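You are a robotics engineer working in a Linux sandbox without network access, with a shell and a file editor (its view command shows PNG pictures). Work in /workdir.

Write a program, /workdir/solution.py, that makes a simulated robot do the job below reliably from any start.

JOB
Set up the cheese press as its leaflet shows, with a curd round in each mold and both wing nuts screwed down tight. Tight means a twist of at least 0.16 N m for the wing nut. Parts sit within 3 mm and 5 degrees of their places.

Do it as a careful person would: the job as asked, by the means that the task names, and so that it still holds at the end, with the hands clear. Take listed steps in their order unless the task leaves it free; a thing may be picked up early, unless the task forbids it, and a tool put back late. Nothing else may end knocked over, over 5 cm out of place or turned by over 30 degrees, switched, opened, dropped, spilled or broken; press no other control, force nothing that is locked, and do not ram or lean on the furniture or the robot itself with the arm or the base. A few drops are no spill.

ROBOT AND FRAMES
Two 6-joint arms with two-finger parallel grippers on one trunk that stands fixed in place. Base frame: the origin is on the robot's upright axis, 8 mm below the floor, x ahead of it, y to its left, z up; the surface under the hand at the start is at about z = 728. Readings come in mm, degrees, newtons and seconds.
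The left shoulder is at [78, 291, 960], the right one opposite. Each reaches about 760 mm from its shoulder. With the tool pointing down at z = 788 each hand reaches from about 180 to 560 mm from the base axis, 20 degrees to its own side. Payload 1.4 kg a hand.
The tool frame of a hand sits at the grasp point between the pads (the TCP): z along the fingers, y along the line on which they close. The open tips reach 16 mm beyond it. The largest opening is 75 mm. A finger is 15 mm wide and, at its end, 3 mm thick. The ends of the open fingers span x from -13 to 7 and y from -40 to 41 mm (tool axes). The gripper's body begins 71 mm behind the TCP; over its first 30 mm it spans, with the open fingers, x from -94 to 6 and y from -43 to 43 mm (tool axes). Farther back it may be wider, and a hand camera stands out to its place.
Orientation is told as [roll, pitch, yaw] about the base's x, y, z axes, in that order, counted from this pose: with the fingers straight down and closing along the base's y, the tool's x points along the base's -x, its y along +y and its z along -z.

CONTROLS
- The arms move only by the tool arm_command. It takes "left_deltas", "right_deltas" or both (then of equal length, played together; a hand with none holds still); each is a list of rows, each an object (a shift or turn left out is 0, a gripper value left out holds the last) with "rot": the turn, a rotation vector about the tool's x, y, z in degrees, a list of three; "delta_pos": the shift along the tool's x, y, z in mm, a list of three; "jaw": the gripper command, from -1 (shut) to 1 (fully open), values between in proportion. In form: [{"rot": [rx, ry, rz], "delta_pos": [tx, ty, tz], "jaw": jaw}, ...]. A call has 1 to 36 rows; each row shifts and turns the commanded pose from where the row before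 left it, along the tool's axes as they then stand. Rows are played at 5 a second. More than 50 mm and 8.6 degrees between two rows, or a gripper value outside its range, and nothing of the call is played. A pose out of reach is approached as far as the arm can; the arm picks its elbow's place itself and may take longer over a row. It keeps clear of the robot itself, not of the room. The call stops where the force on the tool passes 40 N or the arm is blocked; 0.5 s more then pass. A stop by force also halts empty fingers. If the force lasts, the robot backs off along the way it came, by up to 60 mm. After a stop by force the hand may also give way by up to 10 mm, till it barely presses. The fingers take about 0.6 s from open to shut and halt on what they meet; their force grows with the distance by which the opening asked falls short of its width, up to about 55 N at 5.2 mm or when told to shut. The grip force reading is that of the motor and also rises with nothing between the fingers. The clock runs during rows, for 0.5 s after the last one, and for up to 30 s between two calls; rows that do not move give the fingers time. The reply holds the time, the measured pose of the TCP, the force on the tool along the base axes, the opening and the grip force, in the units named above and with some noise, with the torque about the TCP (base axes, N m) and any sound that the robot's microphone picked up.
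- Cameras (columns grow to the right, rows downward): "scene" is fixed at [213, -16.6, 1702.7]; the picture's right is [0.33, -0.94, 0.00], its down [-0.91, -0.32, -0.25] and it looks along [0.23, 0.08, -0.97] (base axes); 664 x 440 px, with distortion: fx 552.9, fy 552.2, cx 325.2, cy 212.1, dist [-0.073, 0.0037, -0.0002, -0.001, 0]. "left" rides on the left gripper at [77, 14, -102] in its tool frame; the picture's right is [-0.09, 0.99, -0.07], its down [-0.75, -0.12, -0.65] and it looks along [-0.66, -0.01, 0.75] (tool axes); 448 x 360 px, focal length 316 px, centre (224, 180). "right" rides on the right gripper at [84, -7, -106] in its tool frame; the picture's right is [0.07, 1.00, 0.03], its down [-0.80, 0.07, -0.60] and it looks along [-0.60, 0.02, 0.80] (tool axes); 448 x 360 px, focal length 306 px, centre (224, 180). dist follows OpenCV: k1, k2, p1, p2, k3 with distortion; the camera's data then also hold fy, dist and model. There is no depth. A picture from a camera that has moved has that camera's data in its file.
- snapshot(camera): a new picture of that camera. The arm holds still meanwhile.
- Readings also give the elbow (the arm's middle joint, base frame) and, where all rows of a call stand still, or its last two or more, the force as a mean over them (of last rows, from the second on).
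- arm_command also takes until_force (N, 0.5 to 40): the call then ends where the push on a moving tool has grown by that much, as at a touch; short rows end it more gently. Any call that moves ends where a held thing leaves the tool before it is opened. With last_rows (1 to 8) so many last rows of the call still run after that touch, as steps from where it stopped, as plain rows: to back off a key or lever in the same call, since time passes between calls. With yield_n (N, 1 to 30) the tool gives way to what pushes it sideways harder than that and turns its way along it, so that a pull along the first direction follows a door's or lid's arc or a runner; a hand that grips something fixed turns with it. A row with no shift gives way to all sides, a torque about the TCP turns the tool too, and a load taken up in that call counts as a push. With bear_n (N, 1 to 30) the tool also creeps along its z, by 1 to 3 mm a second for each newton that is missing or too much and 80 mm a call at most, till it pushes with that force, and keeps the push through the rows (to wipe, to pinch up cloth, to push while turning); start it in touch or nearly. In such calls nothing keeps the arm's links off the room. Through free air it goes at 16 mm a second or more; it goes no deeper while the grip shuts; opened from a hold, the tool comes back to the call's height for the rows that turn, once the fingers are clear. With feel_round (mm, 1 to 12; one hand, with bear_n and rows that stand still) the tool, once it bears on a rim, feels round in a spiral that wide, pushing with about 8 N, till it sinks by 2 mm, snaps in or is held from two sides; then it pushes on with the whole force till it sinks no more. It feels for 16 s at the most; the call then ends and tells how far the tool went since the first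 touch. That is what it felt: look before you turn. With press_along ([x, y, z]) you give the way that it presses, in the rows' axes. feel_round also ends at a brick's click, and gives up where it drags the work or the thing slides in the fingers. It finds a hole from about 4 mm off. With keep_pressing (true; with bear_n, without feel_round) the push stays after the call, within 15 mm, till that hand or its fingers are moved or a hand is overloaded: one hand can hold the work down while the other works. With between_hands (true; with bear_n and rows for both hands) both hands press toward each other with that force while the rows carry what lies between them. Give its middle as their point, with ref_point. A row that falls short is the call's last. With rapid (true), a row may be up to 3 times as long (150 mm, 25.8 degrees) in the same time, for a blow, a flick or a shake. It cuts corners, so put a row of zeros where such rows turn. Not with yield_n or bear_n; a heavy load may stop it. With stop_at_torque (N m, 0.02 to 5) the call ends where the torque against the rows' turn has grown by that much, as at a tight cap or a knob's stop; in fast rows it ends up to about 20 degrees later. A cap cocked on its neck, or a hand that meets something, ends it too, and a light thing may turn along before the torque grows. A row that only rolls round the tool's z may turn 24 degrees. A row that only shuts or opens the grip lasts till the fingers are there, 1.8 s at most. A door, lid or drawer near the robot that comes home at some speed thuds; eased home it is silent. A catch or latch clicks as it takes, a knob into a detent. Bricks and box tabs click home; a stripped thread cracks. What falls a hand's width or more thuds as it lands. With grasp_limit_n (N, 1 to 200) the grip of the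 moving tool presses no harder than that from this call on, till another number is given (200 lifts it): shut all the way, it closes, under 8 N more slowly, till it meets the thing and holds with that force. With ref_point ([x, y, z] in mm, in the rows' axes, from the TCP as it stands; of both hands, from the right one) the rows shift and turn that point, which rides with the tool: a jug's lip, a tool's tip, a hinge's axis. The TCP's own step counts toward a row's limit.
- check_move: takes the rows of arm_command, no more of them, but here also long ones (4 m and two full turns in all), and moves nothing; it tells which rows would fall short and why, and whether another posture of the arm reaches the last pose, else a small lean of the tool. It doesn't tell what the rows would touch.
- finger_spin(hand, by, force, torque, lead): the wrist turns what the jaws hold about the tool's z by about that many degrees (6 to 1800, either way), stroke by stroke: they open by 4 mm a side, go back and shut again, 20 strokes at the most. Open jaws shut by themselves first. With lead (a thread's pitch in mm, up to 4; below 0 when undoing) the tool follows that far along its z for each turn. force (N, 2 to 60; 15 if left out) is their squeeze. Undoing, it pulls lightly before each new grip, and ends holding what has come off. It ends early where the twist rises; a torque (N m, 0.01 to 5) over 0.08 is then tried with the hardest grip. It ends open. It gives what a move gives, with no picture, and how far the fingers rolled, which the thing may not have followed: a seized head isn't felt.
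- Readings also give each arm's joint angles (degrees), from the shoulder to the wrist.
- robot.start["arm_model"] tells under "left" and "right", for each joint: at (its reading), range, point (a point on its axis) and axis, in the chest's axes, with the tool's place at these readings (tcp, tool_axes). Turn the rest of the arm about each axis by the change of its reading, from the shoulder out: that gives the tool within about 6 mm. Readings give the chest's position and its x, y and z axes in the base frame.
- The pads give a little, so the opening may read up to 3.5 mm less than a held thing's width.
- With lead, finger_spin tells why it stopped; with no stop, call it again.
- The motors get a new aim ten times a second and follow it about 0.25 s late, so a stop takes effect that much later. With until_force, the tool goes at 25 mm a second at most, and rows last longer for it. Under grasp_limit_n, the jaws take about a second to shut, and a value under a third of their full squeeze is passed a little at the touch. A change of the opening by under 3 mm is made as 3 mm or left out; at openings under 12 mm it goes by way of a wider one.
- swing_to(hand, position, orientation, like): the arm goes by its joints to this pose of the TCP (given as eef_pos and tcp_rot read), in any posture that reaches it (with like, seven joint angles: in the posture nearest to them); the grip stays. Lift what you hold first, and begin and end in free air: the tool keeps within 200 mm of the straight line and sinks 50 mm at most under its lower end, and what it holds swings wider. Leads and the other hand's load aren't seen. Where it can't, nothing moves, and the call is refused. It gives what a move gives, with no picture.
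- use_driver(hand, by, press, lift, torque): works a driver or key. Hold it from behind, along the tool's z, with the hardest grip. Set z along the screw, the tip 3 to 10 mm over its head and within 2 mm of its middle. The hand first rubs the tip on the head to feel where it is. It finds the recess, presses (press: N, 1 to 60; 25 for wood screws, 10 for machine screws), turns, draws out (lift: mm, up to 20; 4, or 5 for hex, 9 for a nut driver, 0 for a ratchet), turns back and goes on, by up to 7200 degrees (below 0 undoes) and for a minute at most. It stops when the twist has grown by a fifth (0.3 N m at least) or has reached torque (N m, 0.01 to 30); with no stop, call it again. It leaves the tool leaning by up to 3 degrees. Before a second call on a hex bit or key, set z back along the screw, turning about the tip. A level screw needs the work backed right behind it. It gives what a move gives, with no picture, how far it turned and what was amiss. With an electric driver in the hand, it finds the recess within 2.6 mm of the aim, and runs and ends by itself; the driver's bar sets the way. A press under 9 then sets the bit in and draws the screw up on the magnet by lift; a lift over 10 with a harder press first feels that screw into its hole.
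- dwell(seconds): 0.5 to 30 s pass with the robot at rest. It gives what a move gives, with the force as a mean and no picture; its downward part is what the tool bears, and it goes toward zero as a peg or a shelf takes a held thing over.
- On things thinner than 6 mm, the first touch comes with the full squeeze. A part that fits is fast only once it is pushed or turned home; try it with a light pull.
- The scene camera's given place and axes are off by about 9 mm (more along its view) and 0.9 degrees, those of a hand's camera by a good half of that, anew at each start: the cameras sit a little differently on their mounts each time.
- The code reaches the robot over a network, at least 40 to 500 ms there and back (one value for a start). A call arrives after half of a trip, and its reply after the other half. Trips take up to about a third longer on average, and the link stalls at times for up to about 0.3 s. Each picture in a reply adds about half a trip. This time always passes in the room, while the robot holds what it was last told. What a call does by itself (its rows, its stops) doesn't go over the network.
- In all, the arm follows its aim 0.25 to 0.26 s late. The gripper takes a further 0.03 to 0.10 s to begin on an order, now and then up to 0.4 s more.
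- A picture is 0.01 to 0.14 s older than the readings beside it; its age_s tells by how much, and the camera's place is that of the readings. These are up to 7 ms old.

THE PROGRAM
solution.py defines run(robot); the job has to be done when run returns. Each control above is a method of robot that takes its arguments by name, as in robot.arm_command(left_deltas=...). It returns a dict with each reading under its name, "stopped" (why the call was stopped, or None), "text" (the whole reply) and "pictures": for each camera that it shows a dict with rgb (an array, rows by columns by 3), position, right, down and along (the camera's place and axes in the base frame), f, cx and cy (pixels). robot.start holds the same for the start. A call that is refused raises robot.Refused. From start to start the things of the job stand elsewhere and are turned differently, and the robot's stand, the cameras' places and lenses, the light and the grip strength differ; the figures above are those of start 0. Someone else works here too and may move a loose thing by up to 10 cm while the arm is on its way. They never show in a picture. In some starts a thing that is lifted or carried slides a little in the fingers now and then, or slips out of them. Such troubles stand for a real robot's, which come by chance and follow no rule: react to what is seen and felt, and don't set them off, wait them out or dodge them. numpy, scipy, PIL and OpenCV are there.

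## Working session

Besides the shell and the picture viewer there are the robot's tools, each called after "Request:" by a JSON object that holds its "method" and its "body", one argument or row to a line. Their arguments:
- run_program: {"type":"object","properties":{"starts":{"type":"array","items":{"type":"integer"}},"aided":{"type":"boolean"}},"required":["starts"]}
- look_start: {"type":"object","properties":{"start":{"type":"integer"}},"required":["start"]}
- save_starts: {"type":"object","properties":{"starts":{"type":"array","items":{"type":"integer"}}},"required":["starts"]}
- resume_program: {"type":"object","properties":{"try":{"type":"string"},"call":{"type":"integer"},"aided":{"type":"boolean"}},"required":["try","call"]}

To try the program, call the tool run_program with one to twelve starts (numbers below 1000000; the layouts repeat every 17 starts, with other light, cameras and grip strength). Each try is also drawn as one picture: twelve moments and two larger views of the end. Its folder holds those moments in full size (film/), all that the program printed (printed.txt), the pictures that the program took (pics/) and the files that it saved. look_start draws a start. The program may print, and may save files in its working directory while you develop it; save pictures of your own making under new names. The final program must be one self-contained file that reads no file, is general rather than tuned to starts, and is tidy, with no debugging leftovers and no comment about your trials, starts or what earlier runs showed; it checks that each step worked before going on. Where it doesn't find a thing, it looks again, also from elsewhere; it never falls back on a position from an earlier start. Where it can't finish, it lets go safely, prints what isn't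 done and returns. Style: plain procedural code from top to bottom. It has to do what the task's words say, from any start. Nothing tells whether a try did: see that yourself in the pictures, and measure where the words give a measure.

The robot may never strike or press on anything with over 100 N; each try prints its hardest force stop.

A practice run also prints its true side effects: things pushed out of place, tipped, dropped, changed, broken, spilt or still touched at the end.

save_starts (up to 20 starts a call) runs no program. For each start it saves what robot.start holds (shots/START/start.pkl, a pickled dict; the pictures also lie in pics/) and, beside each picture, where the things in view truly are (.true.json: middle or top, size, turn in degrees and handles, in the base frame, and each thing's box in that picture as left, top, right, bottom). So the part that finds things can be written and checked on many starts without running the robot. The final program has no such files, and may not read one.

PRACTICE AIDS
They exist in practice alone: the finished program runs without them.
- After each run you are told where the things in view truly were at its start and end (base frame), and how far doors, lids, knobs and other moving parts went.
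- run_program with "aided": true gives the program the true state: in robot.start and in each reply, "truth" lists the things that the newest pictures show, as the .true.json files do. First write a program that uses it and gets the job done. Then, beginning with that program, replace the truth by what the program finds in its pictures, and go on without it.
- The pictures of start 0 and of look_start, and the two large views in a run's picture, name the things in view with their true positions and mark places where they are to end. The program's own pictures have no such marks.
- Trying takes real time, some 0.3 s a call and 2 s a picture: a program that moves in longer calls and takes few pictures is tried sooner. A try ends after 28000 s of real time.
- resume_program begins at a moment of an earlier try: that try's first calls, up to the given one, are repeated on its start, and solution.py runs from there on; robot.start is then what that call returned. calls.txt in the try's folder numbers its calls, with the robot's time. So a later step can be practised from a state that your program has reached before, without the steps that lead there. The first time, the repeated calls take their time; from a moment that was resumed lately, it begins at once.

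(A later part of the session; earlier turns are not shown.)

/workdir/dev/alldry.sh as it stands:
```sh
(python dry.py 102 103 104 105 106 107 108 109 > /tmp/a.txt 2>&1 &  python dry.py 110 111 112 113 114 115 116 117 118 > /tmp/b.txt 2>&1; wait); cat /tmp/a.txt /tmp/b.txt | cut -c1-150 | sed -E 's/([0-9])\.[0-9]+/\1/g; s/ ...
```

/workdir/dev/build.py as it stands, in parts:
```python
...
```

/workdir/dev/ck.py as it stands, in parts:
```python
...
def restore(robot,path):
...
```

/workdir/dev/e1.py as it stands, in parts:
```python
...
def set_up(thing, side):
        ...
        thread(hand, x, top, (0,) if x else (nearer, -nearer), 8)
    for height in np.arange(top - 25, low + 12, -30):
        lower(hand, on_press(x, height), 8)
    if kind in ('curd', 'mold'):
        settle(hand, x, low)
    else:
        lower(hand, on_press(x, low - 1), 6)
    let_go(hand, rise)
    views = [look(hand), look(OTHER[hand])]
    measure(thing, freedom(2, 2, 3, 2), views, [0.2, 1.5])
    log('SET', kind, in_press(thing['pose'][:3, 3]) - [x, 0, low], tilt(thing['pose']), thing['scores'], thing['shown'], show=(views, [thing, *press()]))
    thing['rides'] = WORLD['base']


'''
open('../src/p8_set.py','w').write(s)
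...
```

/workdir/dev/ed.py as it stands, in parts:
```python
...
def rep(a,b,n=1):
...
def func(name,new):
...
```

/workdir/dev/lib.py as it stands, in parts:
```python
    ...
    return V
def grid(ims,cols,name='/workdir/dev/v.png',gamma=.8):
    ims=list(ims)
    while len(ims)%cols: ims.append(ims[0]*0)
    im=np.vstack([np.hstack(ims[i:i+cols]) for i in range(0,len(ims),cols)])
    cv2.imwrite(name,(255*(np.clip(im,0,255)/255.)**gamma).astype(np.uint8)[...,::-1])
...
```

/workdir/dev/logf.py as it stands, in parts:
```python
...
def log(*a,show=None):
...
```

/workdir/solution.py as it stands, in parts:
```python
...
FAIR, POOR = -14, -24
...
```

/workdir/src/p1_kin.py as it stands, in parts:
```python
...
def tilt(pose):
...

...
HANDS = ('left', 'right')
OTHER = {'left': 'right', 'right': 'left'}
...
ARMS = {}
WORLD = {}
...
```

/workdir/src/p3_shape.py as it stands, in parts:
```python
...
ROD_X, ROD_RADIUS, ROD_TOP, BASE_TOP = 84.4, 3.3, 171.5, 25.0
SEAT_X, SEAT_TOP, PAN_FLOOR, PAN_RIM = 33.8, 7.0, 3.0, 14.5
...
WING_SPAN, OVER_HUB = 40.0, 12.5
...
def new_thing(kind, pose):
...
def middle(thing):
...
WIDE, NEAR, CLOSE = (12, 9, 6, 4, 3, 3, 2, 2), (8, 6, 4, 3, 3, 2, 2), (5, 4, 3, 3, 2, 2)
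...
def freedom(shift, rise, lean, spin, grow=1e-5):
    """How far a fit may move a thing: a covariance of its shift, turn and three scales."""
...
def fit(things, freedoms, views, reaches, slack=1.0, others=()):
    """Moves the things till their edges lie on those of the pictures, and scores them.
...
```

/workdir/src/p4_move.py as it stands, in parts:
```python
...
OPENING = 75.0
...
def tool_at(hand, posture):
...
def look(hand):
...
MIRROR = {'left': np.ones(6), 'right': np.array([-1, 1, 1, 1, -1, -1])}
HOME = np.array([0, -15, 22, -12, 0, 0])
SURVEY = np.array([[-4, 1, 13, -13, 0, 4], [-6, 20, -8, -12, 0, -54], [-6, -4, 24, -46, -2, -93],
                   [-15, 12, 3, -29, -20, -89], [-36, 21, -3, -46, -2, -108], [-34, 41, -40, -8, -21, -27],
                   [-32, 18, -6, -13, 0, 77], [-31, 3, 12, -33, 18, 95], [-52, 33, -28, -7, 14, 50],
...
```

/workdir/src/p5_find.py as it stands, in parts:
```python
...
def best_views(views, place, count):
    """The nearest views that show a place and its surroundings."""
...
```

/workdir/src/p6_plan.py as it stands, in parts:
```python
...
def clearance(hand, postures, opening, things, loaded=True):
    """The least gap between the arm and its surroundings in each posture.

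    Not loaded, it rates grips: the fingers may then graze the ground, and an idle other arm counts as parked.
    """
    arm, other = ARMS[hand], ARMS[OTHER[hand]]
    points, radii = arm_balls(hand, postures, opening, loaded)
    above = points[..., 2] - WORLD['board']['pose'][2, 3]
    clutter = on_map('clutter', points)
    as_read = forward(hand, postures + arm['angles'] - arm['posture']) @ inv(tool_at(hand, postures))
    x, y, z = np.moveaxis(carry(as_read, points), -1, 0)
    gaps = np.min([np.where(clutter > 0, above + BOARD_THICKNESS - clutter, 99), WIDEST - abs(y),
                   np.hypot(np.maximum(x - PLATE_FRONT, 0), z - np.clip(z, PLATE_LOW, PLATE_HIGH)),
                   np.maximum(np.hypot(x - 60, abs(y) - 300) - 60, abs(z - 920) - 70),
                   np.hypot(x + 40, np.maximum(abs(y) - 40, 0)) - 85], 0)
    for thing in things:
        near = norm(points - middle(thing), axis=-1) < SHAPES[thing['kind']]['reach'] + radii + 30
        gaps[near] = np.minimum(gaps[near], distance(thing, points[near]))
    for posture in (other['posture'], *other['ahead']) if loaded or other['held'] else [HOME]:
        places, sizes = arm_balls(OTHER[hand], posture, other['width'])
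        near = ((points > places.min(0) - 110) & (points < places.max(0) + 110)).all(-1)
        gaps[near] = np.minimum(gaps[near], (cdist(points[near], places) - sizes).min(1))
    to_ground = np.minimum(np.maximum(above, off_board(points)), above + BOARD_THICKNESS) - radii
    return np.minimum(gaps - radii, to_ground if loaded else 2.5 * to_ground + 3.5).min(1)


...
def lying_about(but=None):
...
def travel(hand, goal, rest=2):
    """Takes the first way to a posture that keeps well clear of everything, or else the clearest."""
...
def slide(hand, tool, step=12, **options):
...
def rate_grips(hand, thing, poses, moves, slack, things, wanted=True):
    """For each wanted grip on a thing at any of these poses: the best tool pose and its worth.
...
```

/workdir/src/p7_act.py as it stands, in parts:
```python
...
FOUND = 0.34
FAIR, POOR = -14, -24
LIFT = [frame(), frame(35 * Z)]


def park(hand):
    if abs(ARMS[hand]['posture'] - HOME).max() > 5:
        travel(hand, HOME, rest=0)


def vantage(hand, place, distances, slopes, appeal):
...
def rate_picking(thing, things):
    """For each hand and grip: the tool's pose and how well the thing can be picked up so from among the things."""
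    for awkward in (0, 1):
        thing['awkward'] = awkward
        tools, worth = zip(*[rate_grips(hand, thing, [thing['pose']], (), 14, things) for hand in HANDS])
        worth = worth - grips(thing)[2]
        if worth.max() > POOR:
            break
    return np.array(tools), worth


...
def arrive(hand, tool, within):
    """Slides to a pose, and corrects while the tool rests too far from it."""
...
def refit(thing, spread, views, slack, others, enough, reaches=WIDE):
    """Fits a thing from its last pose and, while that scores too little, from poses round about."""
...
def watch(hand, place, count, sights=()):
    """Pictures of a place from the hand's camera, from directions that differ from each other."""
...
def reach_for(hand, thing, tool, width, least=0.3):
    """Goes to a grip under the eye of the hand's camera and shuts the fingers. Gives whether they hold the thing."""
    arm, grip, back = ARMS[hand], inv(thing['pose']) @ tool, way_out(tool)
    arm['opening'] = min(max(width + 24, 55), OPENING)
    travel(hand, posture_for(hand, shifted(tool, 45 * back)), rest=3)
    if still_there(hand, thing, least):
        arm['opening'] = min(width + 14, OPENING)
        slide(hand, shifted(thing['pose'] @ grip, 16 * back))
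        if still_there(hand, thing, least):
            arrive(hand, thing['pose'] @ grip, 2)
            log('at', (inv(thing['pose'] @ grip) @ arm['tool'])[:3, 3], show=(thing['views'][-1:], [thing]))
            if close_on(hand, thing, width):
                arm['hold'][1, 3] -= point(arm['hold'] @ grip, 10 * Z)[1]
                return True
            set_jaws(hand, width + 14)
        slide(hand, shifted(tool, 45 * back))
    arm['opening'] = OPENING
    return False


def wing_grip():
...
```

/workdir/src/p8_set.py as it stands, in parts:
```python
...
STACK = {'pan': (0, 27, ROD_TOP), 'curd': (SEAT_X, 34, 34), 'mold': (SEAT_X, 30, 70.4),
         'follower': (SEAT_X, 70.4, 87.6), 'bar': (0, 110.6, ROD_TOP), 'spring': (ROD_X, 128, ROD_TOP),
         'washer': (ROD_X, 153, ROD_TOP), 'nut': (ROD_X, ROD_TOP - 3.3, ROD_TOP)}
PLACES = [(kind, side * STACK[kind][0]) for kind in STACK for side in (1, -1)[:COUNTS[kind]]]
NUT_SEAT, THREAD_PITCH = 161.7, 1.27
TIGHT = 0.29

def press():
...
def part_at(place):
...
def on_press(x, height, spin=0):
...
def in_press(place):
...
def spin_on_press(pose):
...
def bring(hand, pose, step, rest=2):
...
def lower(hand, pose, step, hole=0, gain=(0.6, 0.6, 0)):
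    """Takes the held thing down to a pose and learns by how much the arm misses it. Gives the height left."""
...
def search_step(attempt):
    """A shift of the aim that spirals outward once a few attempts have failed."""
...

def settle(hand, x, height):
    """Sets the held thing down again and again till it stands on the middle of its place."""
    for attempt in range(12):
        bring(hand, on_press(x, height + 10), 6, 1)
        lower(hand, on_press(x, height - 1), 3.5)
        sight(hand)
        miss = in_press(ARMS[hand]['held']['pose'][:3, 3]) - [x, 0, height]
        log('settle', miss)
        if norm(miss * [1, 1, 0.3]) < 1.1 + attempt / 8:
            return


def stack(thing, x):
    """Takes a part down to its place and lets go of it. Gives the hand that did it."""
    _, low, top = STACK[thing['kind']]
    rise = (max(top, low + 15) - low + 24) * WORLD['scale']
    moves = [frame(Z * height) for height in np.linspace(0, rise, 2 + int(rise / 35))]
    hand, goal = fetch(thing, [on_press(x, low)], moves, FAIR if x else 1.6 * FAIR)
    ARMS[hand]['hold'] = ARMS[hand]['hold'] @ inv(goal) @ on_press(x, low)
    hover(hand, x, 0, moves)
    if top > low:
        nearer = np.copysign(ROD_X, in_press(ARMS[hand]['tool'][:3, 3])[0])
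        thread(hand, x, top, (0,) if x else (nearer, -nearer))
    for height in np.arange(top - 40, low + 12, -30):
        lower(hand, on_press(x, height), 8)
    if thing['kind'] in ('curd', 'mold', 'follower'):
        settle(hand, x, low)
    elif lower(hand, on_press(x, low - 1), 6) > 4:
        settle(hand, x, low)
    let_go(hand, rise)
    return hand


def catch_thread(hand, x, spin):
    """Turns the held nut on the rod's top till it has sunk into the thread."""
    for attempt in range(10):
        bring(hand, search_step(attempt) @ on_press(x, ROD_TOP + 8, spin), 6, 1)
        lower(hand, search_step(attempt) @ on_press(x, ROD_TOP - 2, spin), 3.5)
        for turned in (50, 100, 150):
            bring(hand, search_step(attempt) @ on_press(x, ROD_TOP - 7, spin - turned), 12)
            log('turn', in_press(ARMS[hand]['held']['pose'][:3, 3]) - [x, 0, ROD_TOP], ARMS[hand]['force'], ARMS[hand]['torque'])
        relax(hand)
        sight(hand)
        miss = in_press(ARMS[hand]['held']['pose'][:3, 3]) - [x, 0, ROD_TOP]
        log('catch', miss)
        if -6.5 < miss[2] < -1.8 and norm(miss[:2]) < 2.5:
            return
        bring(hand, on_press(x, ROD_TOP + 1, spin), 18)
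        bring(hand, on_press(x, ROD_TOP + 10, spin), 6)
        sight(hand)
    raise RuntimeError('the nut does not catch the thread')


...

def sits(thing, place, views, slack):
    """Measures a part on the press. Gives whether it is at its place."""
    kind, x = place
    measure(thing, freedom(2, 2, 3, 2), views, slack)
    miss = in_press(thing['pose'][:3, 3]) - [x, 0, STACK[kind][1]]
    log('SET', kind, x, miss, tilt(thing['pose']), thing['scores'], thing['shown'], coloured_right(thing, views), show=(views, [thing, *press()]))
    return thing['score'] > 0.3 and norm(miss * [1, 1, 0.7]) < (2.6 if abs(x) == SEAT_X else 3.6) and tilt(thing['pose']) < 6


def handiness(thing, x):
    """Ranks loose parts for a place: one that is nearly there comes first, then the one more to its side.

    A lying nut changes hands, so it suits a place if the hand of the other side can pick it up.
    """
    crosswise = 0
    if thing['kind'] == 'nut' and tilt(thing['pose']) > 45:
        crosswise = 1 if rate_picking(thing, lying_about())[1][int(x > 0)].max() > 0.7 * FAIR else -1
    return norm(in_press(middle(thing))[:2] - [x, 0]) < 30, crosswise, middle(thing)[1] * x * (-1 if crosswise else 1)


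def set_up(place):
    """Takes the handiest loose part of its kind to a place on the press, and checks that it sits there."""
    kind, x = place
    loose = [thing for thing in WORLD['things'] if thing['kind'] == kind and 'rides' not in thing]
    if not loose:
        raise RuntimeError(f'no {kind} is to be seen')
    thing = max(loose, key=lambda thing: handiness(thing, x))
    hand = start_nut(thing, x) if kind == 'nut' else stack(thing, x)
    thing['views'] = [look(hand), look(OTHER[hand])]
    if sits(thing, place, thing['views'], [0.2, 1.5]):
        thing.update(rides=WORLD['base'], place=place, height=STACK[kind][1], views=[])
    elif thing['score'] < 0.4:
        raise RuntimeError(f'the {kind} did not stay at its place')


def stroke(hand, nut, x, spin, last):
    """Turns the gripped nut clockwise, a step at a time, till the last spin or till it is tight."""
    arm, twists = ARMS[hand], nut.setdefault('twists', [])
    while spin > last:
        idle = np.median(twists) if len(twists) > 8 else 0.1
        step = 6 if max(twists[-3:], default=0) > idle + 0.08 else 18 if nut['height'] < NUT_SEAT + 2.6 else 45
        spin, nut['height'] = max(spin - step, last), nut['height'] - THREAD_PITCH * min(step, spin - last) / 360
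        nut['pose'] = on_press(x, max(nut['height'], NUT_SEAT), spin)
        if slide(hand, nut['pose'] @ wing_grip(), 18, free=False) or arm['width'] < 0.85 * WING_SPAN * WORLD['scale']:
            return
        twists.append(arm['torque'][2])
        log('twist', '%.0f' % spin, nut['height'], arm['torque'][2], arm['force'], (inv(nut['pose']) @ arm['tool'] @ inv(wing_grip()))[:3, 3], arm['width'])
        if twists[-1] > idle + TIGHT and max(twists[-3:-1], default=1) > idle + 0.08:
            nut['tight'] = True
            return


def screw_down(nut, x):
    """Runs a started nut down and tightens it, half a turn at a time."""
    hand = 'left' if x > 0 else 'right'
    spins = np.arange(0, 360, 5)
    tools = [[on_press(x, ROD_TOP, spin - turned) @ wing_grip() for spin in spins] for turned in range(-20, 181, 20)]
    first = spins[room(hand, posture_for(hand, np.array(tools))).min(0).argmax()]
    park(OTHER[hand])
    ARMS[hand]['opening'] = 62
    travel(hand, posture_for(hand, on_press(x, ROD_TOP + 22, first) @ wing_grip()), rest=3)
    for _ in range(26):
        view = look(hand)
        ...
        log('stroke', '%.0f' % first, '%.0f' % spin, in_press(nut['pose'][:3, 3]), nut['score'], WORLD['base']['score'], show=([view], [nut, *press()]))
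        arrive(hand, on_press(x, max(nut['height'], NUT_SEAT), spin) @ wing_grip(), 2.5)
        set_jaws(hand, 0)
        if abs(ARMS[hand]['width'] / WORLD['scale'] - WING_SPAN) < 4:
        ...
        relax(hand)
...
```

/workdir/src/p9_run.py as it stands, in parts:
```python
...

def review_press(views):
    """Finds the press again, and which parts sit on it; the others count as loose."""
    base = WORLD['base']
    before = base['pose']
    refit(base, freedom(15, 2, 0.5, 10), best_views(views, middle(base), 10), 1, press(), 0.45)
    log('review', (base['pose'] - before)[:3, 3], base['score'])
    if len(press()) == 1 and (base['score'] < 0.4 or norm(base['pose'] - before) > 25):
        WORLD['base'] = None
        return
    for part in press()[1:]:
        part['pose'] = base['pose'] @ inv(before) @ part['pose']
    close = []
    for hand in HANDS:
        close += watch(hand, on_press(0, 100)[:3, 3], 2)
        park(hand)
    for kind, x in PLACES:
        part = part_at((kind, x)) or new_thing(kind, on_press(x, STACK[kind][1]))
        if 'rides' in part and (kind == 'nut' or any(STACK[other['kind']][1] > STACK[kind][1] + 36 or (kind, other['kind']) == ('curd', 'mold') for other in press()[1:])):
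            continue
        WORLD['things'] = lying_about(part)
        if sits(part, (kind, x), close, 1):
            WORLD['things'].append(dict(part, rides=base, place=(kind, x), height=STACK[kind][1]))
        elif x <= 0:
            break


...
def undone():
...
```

```bash
cd /workdir/dev; cat > /tmp/e.py <<'E'
import sys; sys.path.insert(0,'/workdir/dev')
from ed import *
rep("rate_grips(hand, thing, [thing['pose']], (), 14, things)","rate_grips(hand, thing, [thing['pose']], (), SLACK[awkward], things)")
rep("arm['opening'] = min(width + 14, OPENING)","arm['opening'] = min(width + SLACK[thing['awkward']], OPENING)")
rep("FAIR, POOR = -14, -24\n","FAIR, POOR = -14, -24\nSLACK = (14, 9)\n")
rep("TIGHT = 0.29","TIGHT = 0.16")
func('measure','''
def measure(thing, spread, views, slack, reaches=NEAR):
    """Fits a thing and the press together."""
    parts, trial = [part for part in press() if part is not thing], dict(thing, rides=None)
    fit([*parts, trial], [freedom(2, 1.5, 0.3, 1)] * len(parts) + [spread], views, reaches, slack)
    thing.update({key: trial[key] for key in ('pose', 'size', 'score', 'scores', 'shown')})
    if parts[0]['score'] < 0.25:
        raise RuntimeError('the press is not where it was')
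''')
func('sits','''
def sits(thing, place, views, slack):
    """Measures a part, starting from its place on the press. Counts it to the press if it sits there."""
    kind, x = place
    thing.update(pose=on_press(x, thing.get('height', STACK[kind][1]), spin_on_press(thing['pose'])),
                 rides=WORLD['base'], place=place)
    fit(press(), [freedom(3, 2, 0.3, 1)] * len(press()), views, NEAR, slack)
    measure(thing, freedom(2, 2, 3, 2), views, slack, CLOSE)
    if kind == 'nut':
        refit(thing, freedom(1, 1.5, 1, 30), views, slack, press(), 0.42)
    miss = in_press(thing['pose'][:3, 3]) - [x, 0, STACK[kind][1]]
    log('SET', kind, x, miss, tilt(thing['pose']), thing['score'], thing['scores'], thing['shown'], show=(views, [thing, *press()]))
    thing['height'] = STACK[kind][1] + miss[2]
    if kind == 'nut':
        miss[2] = 2.2 * max(miss[2], 0)
    if thing['score'] < 0.28 or norm(miss * [1, 1, 0.7]) > (2.7 if abs(x) == SEAT_X else 3.6) or tilt(thing['pose']) > 6:
        del thing['rides'], thing['height']
    return 'rides' in thing
''')
rep("""    thing['views'] = [look(hand), look(OTHER[hand])]
    if sits(thing, place, thing['views'], [0.2, 1.5]):
        thing.update(rides=WORLD['base'], place=place, height=STACK[kind][1], views=[])
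    elif thing['score'] < 0.4:
        raise RuntimeError(f'the {kind} did not stay at its place')
""","""    views = [look(hand), look(OTHER[hand])]
    if not sits(thing, place, views, [0.2, 1.5]):
        thing['views'] = views
        refit(thing, freedom(4, 6, 8, 10), views, [0.2, 1.5], press(), 0.55)
        if thing['score'] < 0.45:
            raise RuntimeError(f'the {kind} did not stay at its place')
""")
rep("""    if thing['kind'] in ('curd', 'mold', 'follower'):
        settle(hand, x, low)
    elif lower(hand, on_press(x, low - 1), 6) > 4:
        settle""","""    if thing['kind'] in ('curd', 'mold', 'follower', 'spring') or lower(hand, on_press(x, low - 1), 6) > 4:
        settle""")
rep("""    for attempt in range(10):
        bring(hand, search_step(attempt) @ on_press(x, ROD_TOP + 8, spin), 6, 1)
        lower(hand, search_step(attempt) @ on_press(x, ROD_TOP - 2, spin), 3.5)
        for turned in (50, 100, 150):
            bring(hand, search_step(attempt) @ on_press(x, ROD_TOP - 7, spin - turned), 12)
""","""    for _ in range(4):
        settle(hand, x, ROD_TOP - 1, spin)
        for turned in (50, 100, 150):
            bring(hand, on_press(x, ROD_TOP - 7, spin - turned), 12)
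""")
rep("def settle(hand, x, height):","def settle(hand, x, height, spin=0):")
rep("""        bring(hand, on_press(x, height + 10), 6, 1)
        lower(hand, on_press(x, height - 1), 3.5)""","""        bring(hand, on_press(x, height + 10, spin), 6, 1)
        lower(hand, on_press(x, height - 1, spin), 3.5)""")
func('stroke','''
def stroke(hand, nut, x, spin, last):
    """Turns the gripped nut clockwise, a step at a time, till the last spin or till it is tight.

    It is tight once several readings of the twist, less that of the idle nut, lie well over what is asked.
    """
    arm, twists = ARMS[hand], nut.setdefault('twists', [0.08] * 9)
    while spin > last + 3 and not nut.get('tight'):
        rising = max(twists[-3:]) > np.median(twists) + TIGHT / 2
        step = min(5 if rising else 15 if nut['height'] < NUT_SEAT + 2.2 else 45, spin - last)
        spin, nut['height'] = spin - step, nut['height'] - THREAD_PITCH * step / 360
        nut['pose'] = on_press(x, max(nut['height'], NUT_SEAT), spin)
        if slide(hand, nut['pose'] @ wing_grip(), 18, free=False) or arm['width'] < 0.85 * WING_SPAN * WORLD['scale']:
            return
        twists.append(arm['torque'][2])
        log('twist', '%.0f' % spin, nut['height'], arm['torque'][2], arm['force'], (inv(nut['pose']) @ arm['tool'] @ inv(wing_grip()))[:3, 3], arm['width'])
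        nut['tight'] = np.clip(twists[-6:] - np.median(twists) - TIGHT, 0, 0.1).sum() > 0.16
''')
rep("""        arrive(hand, on_press(x, max(nut['height'], NUT_SEAT), spin) @ wing_grip(), 2.5)
""","""        if nut['score'] < 0.28 or norm(in_press(nut['pose'][:3, 3])[:2] - [x, 0]) > 4:
            raise RuntimeError('the nut is not on its rod')
        arrive(hand, on_press(x, max(nut['height'], NUT_SEAT), spin) @ wing_grip(), 2.5)
""")
func('review_press','''
def review_press(views):
    """Finds the press again, and checks which of the newest parts sit on it; the others count as loose."""
    base = WORLD['base']
    before = base['pose']
    refit(base, freedom(15, 2, 0.5, 10), best_views(views, middle(base), 10), 1, press(), 0.45)
    log('review', (base['pose'] - before)[:3, 3], base['score'])
    if len(press()) == 1 and (base['score'] < 0.4 or norm(base['pose'] - before) > 25):
        WORLD['base'] = None
        return
    for part in press()[1:]:
        part['pose'] = base['pose'] @ inv(before) @ part['pose']
    close = []
    for hand in HANDS:
        close += watch(hand, on_press(0, 100)[:3, 3], 2)
        park(hand)
    for kind, x in undone()[:1]:
        if not part_at((kind, x)):
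            WORLD['things'].append(dict(new_thing(kind, on_press(x, 0)), rides=base, place=(kind, x)))
    for side in (1, -1):
        for place in reversed(PLACES):
            if side * place[1] >= 0 and part_at(place):
                if part_at(place).get('tight') or sits(part_at(place), place, close, 1):
                    break
''')
E
python /tmp/e.py; cat > t23.py <<'E'
from lib import *
import warnings; warnings.simplefilter('ignore')
restore(None,f'/workdir/dev/cache/pf{sys.argv[1]}.pkl'); h=sys.argv[2]; a=ARMS[h]; g=WORLD['lastgoal']
print(a['posture'],a['tool'][:3,3],g,tool_at(h,g)[:3,3],ARMS[OTHER[h]]['posture'],WORLD['base']['pose'][:3,3])
print(clearance(h,np.linspace(a['posture'],g,20),30,lying_about()))
E
python t23.py 115 right
```

```text
[ 65.9   67.02 -48.5  -29.78   8.31  35.6 ] [273.39 180.1  796.32] [ 65.23  -3.56  18.08 -31.97 -20.79  84.39] [ 276.06  -55.51 1013.29] [  0. -15.  22. -12.   0.   0.] [354.   -12.   731.19]
[16.22  7.22  0.29 -0.12  1.95  4.82 13.02 24.95 39.17 40.31 44.   44.   44.   44.   44.   44.   44.   44.   44.   44.  ]
```

```bash
cd /workdir/dev; cat > /tmp/e.py <<'E'
import sys; sys.path.insert(0,'/workdir/dev')
from ed import *
rep("HOME = np.array([0, -15, 22, -12, 0, 0])\n","HOME = np.array([0, -15, 22, -12, 0, 0])\nPARKED = {hand: MIRROR[hand] * [24, -22, 24, -10, 0, 0] for hand in HANDS}\n")
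func('park','''
def park(hand):
    if abs(ARMS[hand]['posture'] - PARKED[hand]).max() > 5:
        travel(hand, PARKED[hand], rest=0)
''')
rep("if loaded or other['held'] else [HOME]:","if loaded or other['held'] else [PARKED[OTHER[hand]]]:")
E
python /tmp/e.py; python - <<'E'
from lib import *
restore(None,'/workdir/dev/cache/p115.pkl')
for h in HANDS: print(clearance(h,PARKED[h][None],75,[]),tool_at(h,PARKED[h])[:3,3])
E
bash alldry.sh | grep -o -E '^1[0-9]+|[^|]*(AWK|FAIL|undone|tipped)[^|]*' | tr '\n' ' ' | sed -E 's/ (1[01][0-9])  /\n\1 /g'
```

```text
[28.66] [ 200.43  363.84 1008.45]
[24.6] [ 197.29 -364.66 1008.61]
102  cpu 24 s, motion 1352 s, undone 0 
103 spots mold right -5 [420 312] tipped 8   cpu 31 s, motion 1488 s, undone 0 
104 cpu 22 s, motion 1474 s, undone 0 
105 spring [182 -24 725] tilt 92 left 679 -37  AWKWARD   spots spring left -7 [ 419 -192] tipped 16   washer [171 233 721] tilt 8 left 402 -22  AWKWARD   cpu 39 s, motion 1427 s, undone 0 
106 spots mold right -4 [372 228] tipped 8   cpu 34 s, motion 1462 s, undone 0 
107 cpu 29 s, motion 1431 s, undone 0 
108 spots curd right -11 [ 518 -112] tipped 8   cpu 31 s, motion 1404 s, undone 0 
109 curd [724 68 743] tilt 86 left 999 -27  AWKWARD   spots curd left -8 [418 250] tipped 16   cpu 41 s, motion 1456 s, undone 0 
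110 cpu 28 s, motion 1406 s, undone 0 
111 nut [660 10 730] tilt 89 right 485 -23  AWKWARD   cpu 33 s, motion 1502 s, undone 0 
112 cpu 24 s, motion 1486 s, undone 0 
113 cpu 35 s, motion 1422 s, undone 0 
114 cpu 32 s, motion 1453 s, undone 0 
115 cpu 30 s, motion 1387 s, undone 0 
116 curd [ 658 -250 747] tilt 25 right 132 -19  AWKWARD   spots nut right -8 [407 215] tipped 8   cpu 45 s, motion 1433 s, undone 0 
117 cpu 36 s, motion 1487 s, undone 0 
118 nut [263 232 727] tilt 91 left 1805 -13  AWKWARD   cpu 29 s, motion 1480 s, undone 0  
```

```bash
cd /workdir/dev && python build.py logf ck x5 rec mis=3
```

```text
2198 lines
```

Request:
{"method": "run_program", "body": {
  "starts": [105,106,108,109],
  "aided": true
}}

```text
start 105: the program ran to its end; ended at 862 s after 489 calls; force stops 0; side effects: none; picture: runs/026_start105/film.png
truly, at the start (base frame, mm): press base middle [504.0, 45.0, 818.0], turned -68.0 degrees; drip pan middle [330.0, 30.0, 744.0], turned 92.0 degrees; pressure bar middle [256.0, 52.0, 742.0], turned 93.0 degrees; curd round middle [277.0, 253.0, 752.0], turned 2.0 degrees; cheese mold middle [554.0, 217.0, 756.0], turned -12.0 degrees; wooden follower middle [300.0, -128.0, 754.0], turned 52.0 degrees; blue spring middle [181.0, -24.0, 730.0], turned -83.0 degrees; curd round middle [399.0, 189.0, 752.0], turned 73.0 degrees; cheese mold middle [524.0, -192.0, 762.0], turned -99.0 degrees; wooden follower middle [184.0, -112.0, 747.0], turned 87.0 degrees; blue spring middle [262.0, -102.0, 746.0], turned -92.0 degrees; thick washer middle [267.0, -171.0, 738.0], turned -131.0 degrees; wing nut middle [543.0, 284.0, 730.0], turned -102.0 degrees; wing nut middle [302.0, -180.0, 742.0], turned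 94.0 degrees; blue work board middle [367.0, 48.0, 728.0], turned -88.0 degrees; napkin middle [294.0, -336.0, 743.0], its own corners [[360.0, -265.0, 727.0], [203.0, -277.0, 738.0], [253.0, -408.0, 727.0], [383.0, -416.0, 730.0]], 26% lying open
truly, at the end (base frame, mm): press base middle [344.0, 15.0, 818.0], turned -90.0 degrees; drip pan middle [344.0, 16.0, 771.0], turned 90.0 degrees; pressure bar middle [256.0, 52.0, 742.0], turned 93.0 degrees; curd round middle [345.0, 48.0, 786.0], turned -23.0 degrees; cheese mold middle [345.0, 49.0, 792.0], turned 33.0 degrees; wooden follower middle [300.0, -128.0, 754.0], turned 52.0 degrees; blue spring middle [407.0, -195.0, 746.0], turned 143.0 degrees; curd round middle [343.0, -20.0, 786.0], turned 125.0 degrees; cheese mold middle [344.0, -18.0, 792.0], turned 35.0 degrees; wooden follower middle [184.0, -112.0, 747.0], turned 86.0 degrees; blue spring middle [262.0, -102.0, 746.0], turned -92.0 degrees; thick washer middle [267.0, -171.0, 738.0], turned -131.0 degrees; wing nut middle [543.0, 284.0, 730.0], turned -102.0 degrees; wing nut middle [302.0, -177.0, 741.0], turned 94.0 degrees; folded red t-shirt middle [283.0, 447.0, 753.0], turned -86.0 degrees; napkin middle [294.0, -336.0, 743.0], its own corners [[360.0, -265.0, 727.0], [203.0, -277.0, 738.0], [253.0, -408.0, 727.0], [383.0, -416.0, 730.0]], 26% lying open
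Mishap: no free way for the left arm.
at step 1 ('pan', 0)
Mishap: no free way for the left arm.
at step 8 ('follower', 33.8)
Mishap: no free way for the left arm.
at step 9 ('follower', 33.8)
undone 9 [('follower', 33.8)]
real 1076 s, robot 871 s

start 106: the program ran to its end; ended at 1008 s after 494 calls; force stops 0; side effects: none; picture: runs/026_start106/film.png
truly, at the start (base frame, mm): press base middle [554.0, 124.0, 811.0], turned -95.0 degrees; drip pan middle [399.0, 113.0, 737.0], turned -35.0 degrees; pressure bar middle [295.0, 91.0, 735.0], turned 102.0 degrees; curd round middle [438.0, 349.0, 745.0], turned -106.0 degrees; cheese mold middle [597.0, 301.0, 755.0], turned 9.0 degrees; wooden follower middle [263.0, 240.0, 747.0], turned -21.0 degrees; blue spring middle [348.0, 65.0, 739.0], turned 175.0 degrees; curd round middle [413.0, -62.0, 745.0], turned 150.0 degrees; cheese mold middle [662.0, -83.0, 752.0], turned 38.0 degrees; wooden follower middle [652.0, 69.0, 742.0], turned 130.0 degrees; blue spring middle [336.0, -31.0, 739.0], turned 13.0 degrees; thick washer middle [350.0, -89.0, 731.0], turned 15.0 degrees; wing nut middle [555.0, 330.0, 735.0], turned 63.0 degrees; wing nut middle [333.0, -143.0, 737.0], turned 47.0 degrees; blue work board middle [453.0, 100.0, 721.0], turned -86.0 degrees; napkin middle [391.0, -292.0, 736.0], its own corners [[476.0, -221.0, 720.0], [313.0, -230.0, 720.0], [346.0, -326.0, 733.0], [487.0, -357.0, 720.0]], 24% lying open
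truly, at the end (base frame, mm): press base middle [331.0, 27.0, 811.0], turned -101.0 degrees; drip pan middle [331.0, 28.0, 763.0], turned -101.0 degrees; pressure bar middle [462.0, -121.0, 735.0], turned 16.0 degrees; curd round middle [336.0, 59.0, 778.0], turned -166.0 degrees; cheese mold middle [597.0, 301.0, 755.0], turned 9.0 degrees; wooden follower middle [263.0, 240.0, 747.0], turned -21.0 degrees; blue spring middle [467.0, 278.0, 739.0], turned -157.0 degrees; thick washer middle [274.0, 304.0, 731.0], turned 143.0 degrees; curd round middle [323.0, -7.0, 778.0], turned 151.0 degrees; cheese mold middle [662.0, -83.0, 752.0], turned 38.0 degrees; wooden follower middle [653.0, 69.0, 742.0], turned 130.0 degrees; blue spring middle [432.0, 302.0, 739.0], turned 37.0 degrees; thick washer middle [486.0, 324.0, 731.0], turned -32.0 degrees; wing nut middle [556.0, 332.0, 735.0], turned 63.0 degrees; wing nut middle [333.0, -143.0, 737.0], turned 47.0 degrees; pepper shaker middle [320.0, -430.0, 746.0], turned 147.0 degrees
Mishap: a mold is not where it was.
at step 5 ('mold', 33.8)
Mishap: a mold is not where it was.
at step 6 ('mold', 33.8)
   [480 981s] arm_command right hand out of reach, approached as far as the arm can: row 8 (row 8: joint 4 at its end (1 is at the shoulder); short by 6.0 mm and 3.0 degrees) | right joints allow a turn about the tool's z of: [110.0, -130.0]
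Mishap: the right arm was stopped: out of reach.
Mishap: the left arm does not reach.
at step 7 ('mold', 33.8)
undone 11 [('mold', 33.8)]
real 1259 s, robot 1098 s

start 108: the program ran to its end; ended at 1057 s after 606 calls; force stops 0; side effects: none; picture: runs/026_start108/film.png
truly, at the start (base frame, mm): press base middle [570.0, -97.0, 819.0], turned -176.0 degrees; drip pan middle [364.0, -27.0, 744.0], turned 79.0 degrees; pressure bar middle [242.0, -35.0, 742.0], turned -85.0 degrees; curd round middle [620.0, 33.0, 743.0], turned -90.0 degrees; cheese mold middle [511.0, 101.0, 762.0], turned 1.0 degrees; wooden follower middle [221.0, 142.0, 747.0], turned -85.0 degrees; blue spring middle [410.0, 87.0, 746.0], turned 112.0 degrees; thick washer middle [368.0, 191.0, 737.0], turned -75.0 degrees; curd round middle [211.0, -182.0, 745.0], turned 84.0 degrees; cheese mold middle [515.0, -237.0, 762.0], turned 138.0 degrees; wooden follower middle [378.0, -229.0, 754.0], turned 109.0 degrees; blue spring middle [307.0, -166.0, 746.0], turned 0.0 degrees; thick washer middle [316.0, -231.0, 737.0], turned 56.0 degrees; wing nut middle [445.0, 20.0, 741.0], turned -94.0 degrees; wing nut middle [305.0, -284.0, 743.0], turned -107.0 degrees; blue work board middle [404.0, -38.0, 727.0], turned -93.0 degrees
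truly, at the end (base frame, mm): press base middle [338.0, -23.0, 821.0], turned 99.0 degrees; drip pan middle [338.0, -23.0, 771.0], turned 99.0 degrees; pressure bar middle [452.0, -27.0, 745.0], turned -88.0 degrees; blue spring middle [307.0, -166.0, 746.0], turned 0.0 degrees; thick washer middle [316.0, -231.0, 737.0], turned 56.0 degrees; wing nut middle [305.0, -284.0, 743.0], turned -107.0 degrees; folded red t-shirt middle [356.0, 367.0, 751.0], turned -91.0 degrees; napkin middle [295.0, -416.0, 739.0], its own corners [[391.0, -343.0, 745.0], [214.0, -349.0, 725.0], [240.0, -466.0, 725.0], [382.0, -460.0, 737.0]], 26% lying open; bread basket middle [297.0, -416.0, 737.0], turned -93.0 degrees; folded yellow t-shirt middle [355.0, 371.0, 730.0], turned -94.0 degrees; pepper shaker middle [234.0, -544.0, 748.0], turned 156.0 degrees; salt shaker middle [292.0, -575.0, 748.0], turned 138.0 degrees; mini syrup bottle middle [350.0, -550.0, 754.0], turned -162.0 degrees; jam pot lid middle [202.0, -615.0, 734.0], turned 168.0 degrees; boiled egg middle [353.0, -614.0, 757.0], turned 178.0 degrees; egg rest middle [353.0, -614.0, 729.0], turned 178.0 degrees
   [328 544s] arm_command left hand out of reach, approached as far as the arm can: row 7 (row 7: the arm would meet the robot's body; short by 10.0 mm and 1.0 degrees) | left joints allow a turn about the tool's z of: [30.0, -130.0]
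Mishap: the left arm was stopped: out of reach.
at step 7 ('follower', 33.8)
   [428 767s] arm_command left hand out of reach, approached as far as the arm can: row 4 (row 4: the arm would meet the robot's body; short by 6.0 mm and 0.0 degrees) | left joints allow a turn about the tool's z of: [30.0, -130.0]
Mishap: the left arm was stopped: out of reach.
at step 8 ('follower', 33.8)
   [597 1042s] arm_command left joints allow a turn about the tool's z of: [10.0, -150.0] | stopped in row 6 (left hand): the held thing left the tool; the commanded pose is now the measured one
Mishap: the bar slipped out of the fingers.
at step 11 ('bar', 0)
undone 7 [('bar', 0)]
real 1366 s, robot 1161 s

start 109: the program ran to its end; ended at 1256 s after 851 calls; force stops 0; side effects: none; picture: runs/026_start109/film.png
truly, at the start (base frame, mm): press base middle [603.0, -11.0, 829.0], turned -80.0 degrees; drip pan middle [438.0, 14.0, 752.0], turned -87.0 degrees; pressure bar middle [363.0, -8.0, 750.0], turned 92.0 degrees; curd round middle [722.0, 63.0, 752.0], turned -82.0 degrees; cheese mold middle [523.0, 133.0, 770.0], turned 24.0 degrees; wooden follower middle [533.0, 246.0, 762.0], turned -1.0 degrees; blue spring middle [449.0, 129.0, 754.0], turned -60.0 degrees; thick washer middle [467.0, 238.0, 745.0], turned -139.0 degrees; curd round middle [556.0, -232.0, 760.0], turned -165.0 degrees; cheese mold middle [659.0, -230.0, 770.0], turned -165.0 degrees; wooden follower middle [417.0, -187.0, 762.0], turned -54.0 degrees; blue spring middle [368.0, -178.0, 754.0], turned -41.0 degrees; thick washer middle [374.0, -222.0, 745.0], turned 87.0 degrees; wing nut middle [375.0, 211.0, 749.0], turned 124.0 degrees; wing nut middle [396.0,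 -274.0, 751.0], turned 137.0 degrees; folded red t-shirt middle [416.0, 396.0, 760.0], turned -87.0 degrees
truly, at the end (base frame, mm): press base middle [358.0, -9.0, 829.0], turned -92.0 degrees; drip pan middle [357.0, -8.0, 779.0], turned -92.0 degrees; thick washer middle [465.0, 217.0, 745.0], turned -174.0 degrees; thick washer middle [374.0, -222.0, 745.0], turned 87.0 degrees; wing nut middle [376.0, 209.0, 749.0], turned 124.0 degrees; wing nut middle [396.0, -274.0, 751.0], turned 137.0 degrees; door lever middle [-42.0, 577.0, 1029.0], turned to -0.0 degrees (shut 0.0, open 40.0); pepper shaker middle [334.0, -530.0, 756.0], turned 135.0 degrees; folded red t-shirt middle [416.0, 396.0, 760.0], turned -87.0 degrees; napkin middle [418.0, -390.0, 747.0], its own corners [[507.0, -315.0, 739.0], [333.0, -326.0, 733.0], [381.0, -455.0, 738.0], [511.0, -429.0, 755.0]], 25% lying open; folded yellow t-shirt middle [414.0, 399.0, 739.0], turned -89.0 degrees; bread basket middle [421.0, -389.0, 745.0], turned -88.0 degrees; salt shaker middle [416.0, -540.0, 756.0], turned 145.0 degrees; jam pot lid middle [361.0, -612.0, 743.0], turned 141.0 degrees; mini syrup bottle middle [473.0, -540.0, 764.0], turned -166.0 degrees
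truly, parts that move: door lever turns from 0 (shut) to 40 (open) degrees: -0 at the start, -0 to -0 on the way, -0 at the end
Mishap: the left arm does not reach.
at step 3 ('curd', 33.8)
Mishap: the left arm does not reach.
at step 4 ('curd', 33.8)
Mishap: the washer does not go into its place.
at step 14 ('washer', 84.4)
undone 4 [('washer', 84.4)]
real 1836 s, robot 1635 s
```

```bash
cd /workdir; ls; ls runs | tail -12; wc -l src/*; cat dev/build.py
```

```text
dev
pics
runs
shots
solution.py
src
start0
024_start104
024_start107
024_start110
025_start114
025_start115
025_start116
025_start117
025_start118
026_start105
026_start106
026_start108
026_start109
   179 src/p1_kin.py
   196 src/p2_cam.py
   256 src/p3_shape.py
   152 src/p4_move.py
   221 src/p5_find.py
   237 src/p6_plan.py
   440 src/p7_act.py
   304 src/p8_set.py
   131 src/p9_run.py
  2116 total
# usage: build.py [dev files] [from=run_start:ck] [upto=n]
import glob,sys,re
o=dict(a.split('=') for a in sys.argv[1:] if '=' in a); X=[a for a in sys.argv[1:] if '=' not in a]
src=''.join(open(f).read() for f in sorted(glob.glob('/workdir/src/p*.py')))
R=None
if 'from' in o:
    d,c=o['from'].split(':'); d=sorted(glob.glob('/workdir/runs/*'+d+'*'))[-1]; R=f'{d}/ck{c}.pkl'
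    print(d,re.findall(r'ck%s=\d+'%c,open(d+'/log.txt').read()))
if X: src+=f'RESUME={R!r}; UPTO={o.get("upto",26)}; MISHAPS={o.get("mis",3)}\n'
for x in X: src+=open(f'/workdir/dev/{x}.py').read()+'\n\n'
src=src.rstrip('\n')+'\n'
compile(src,'solution.py','exec'); open('/workdir/solution.py','w').write(src); print(src.count('\n'),'lines')
```

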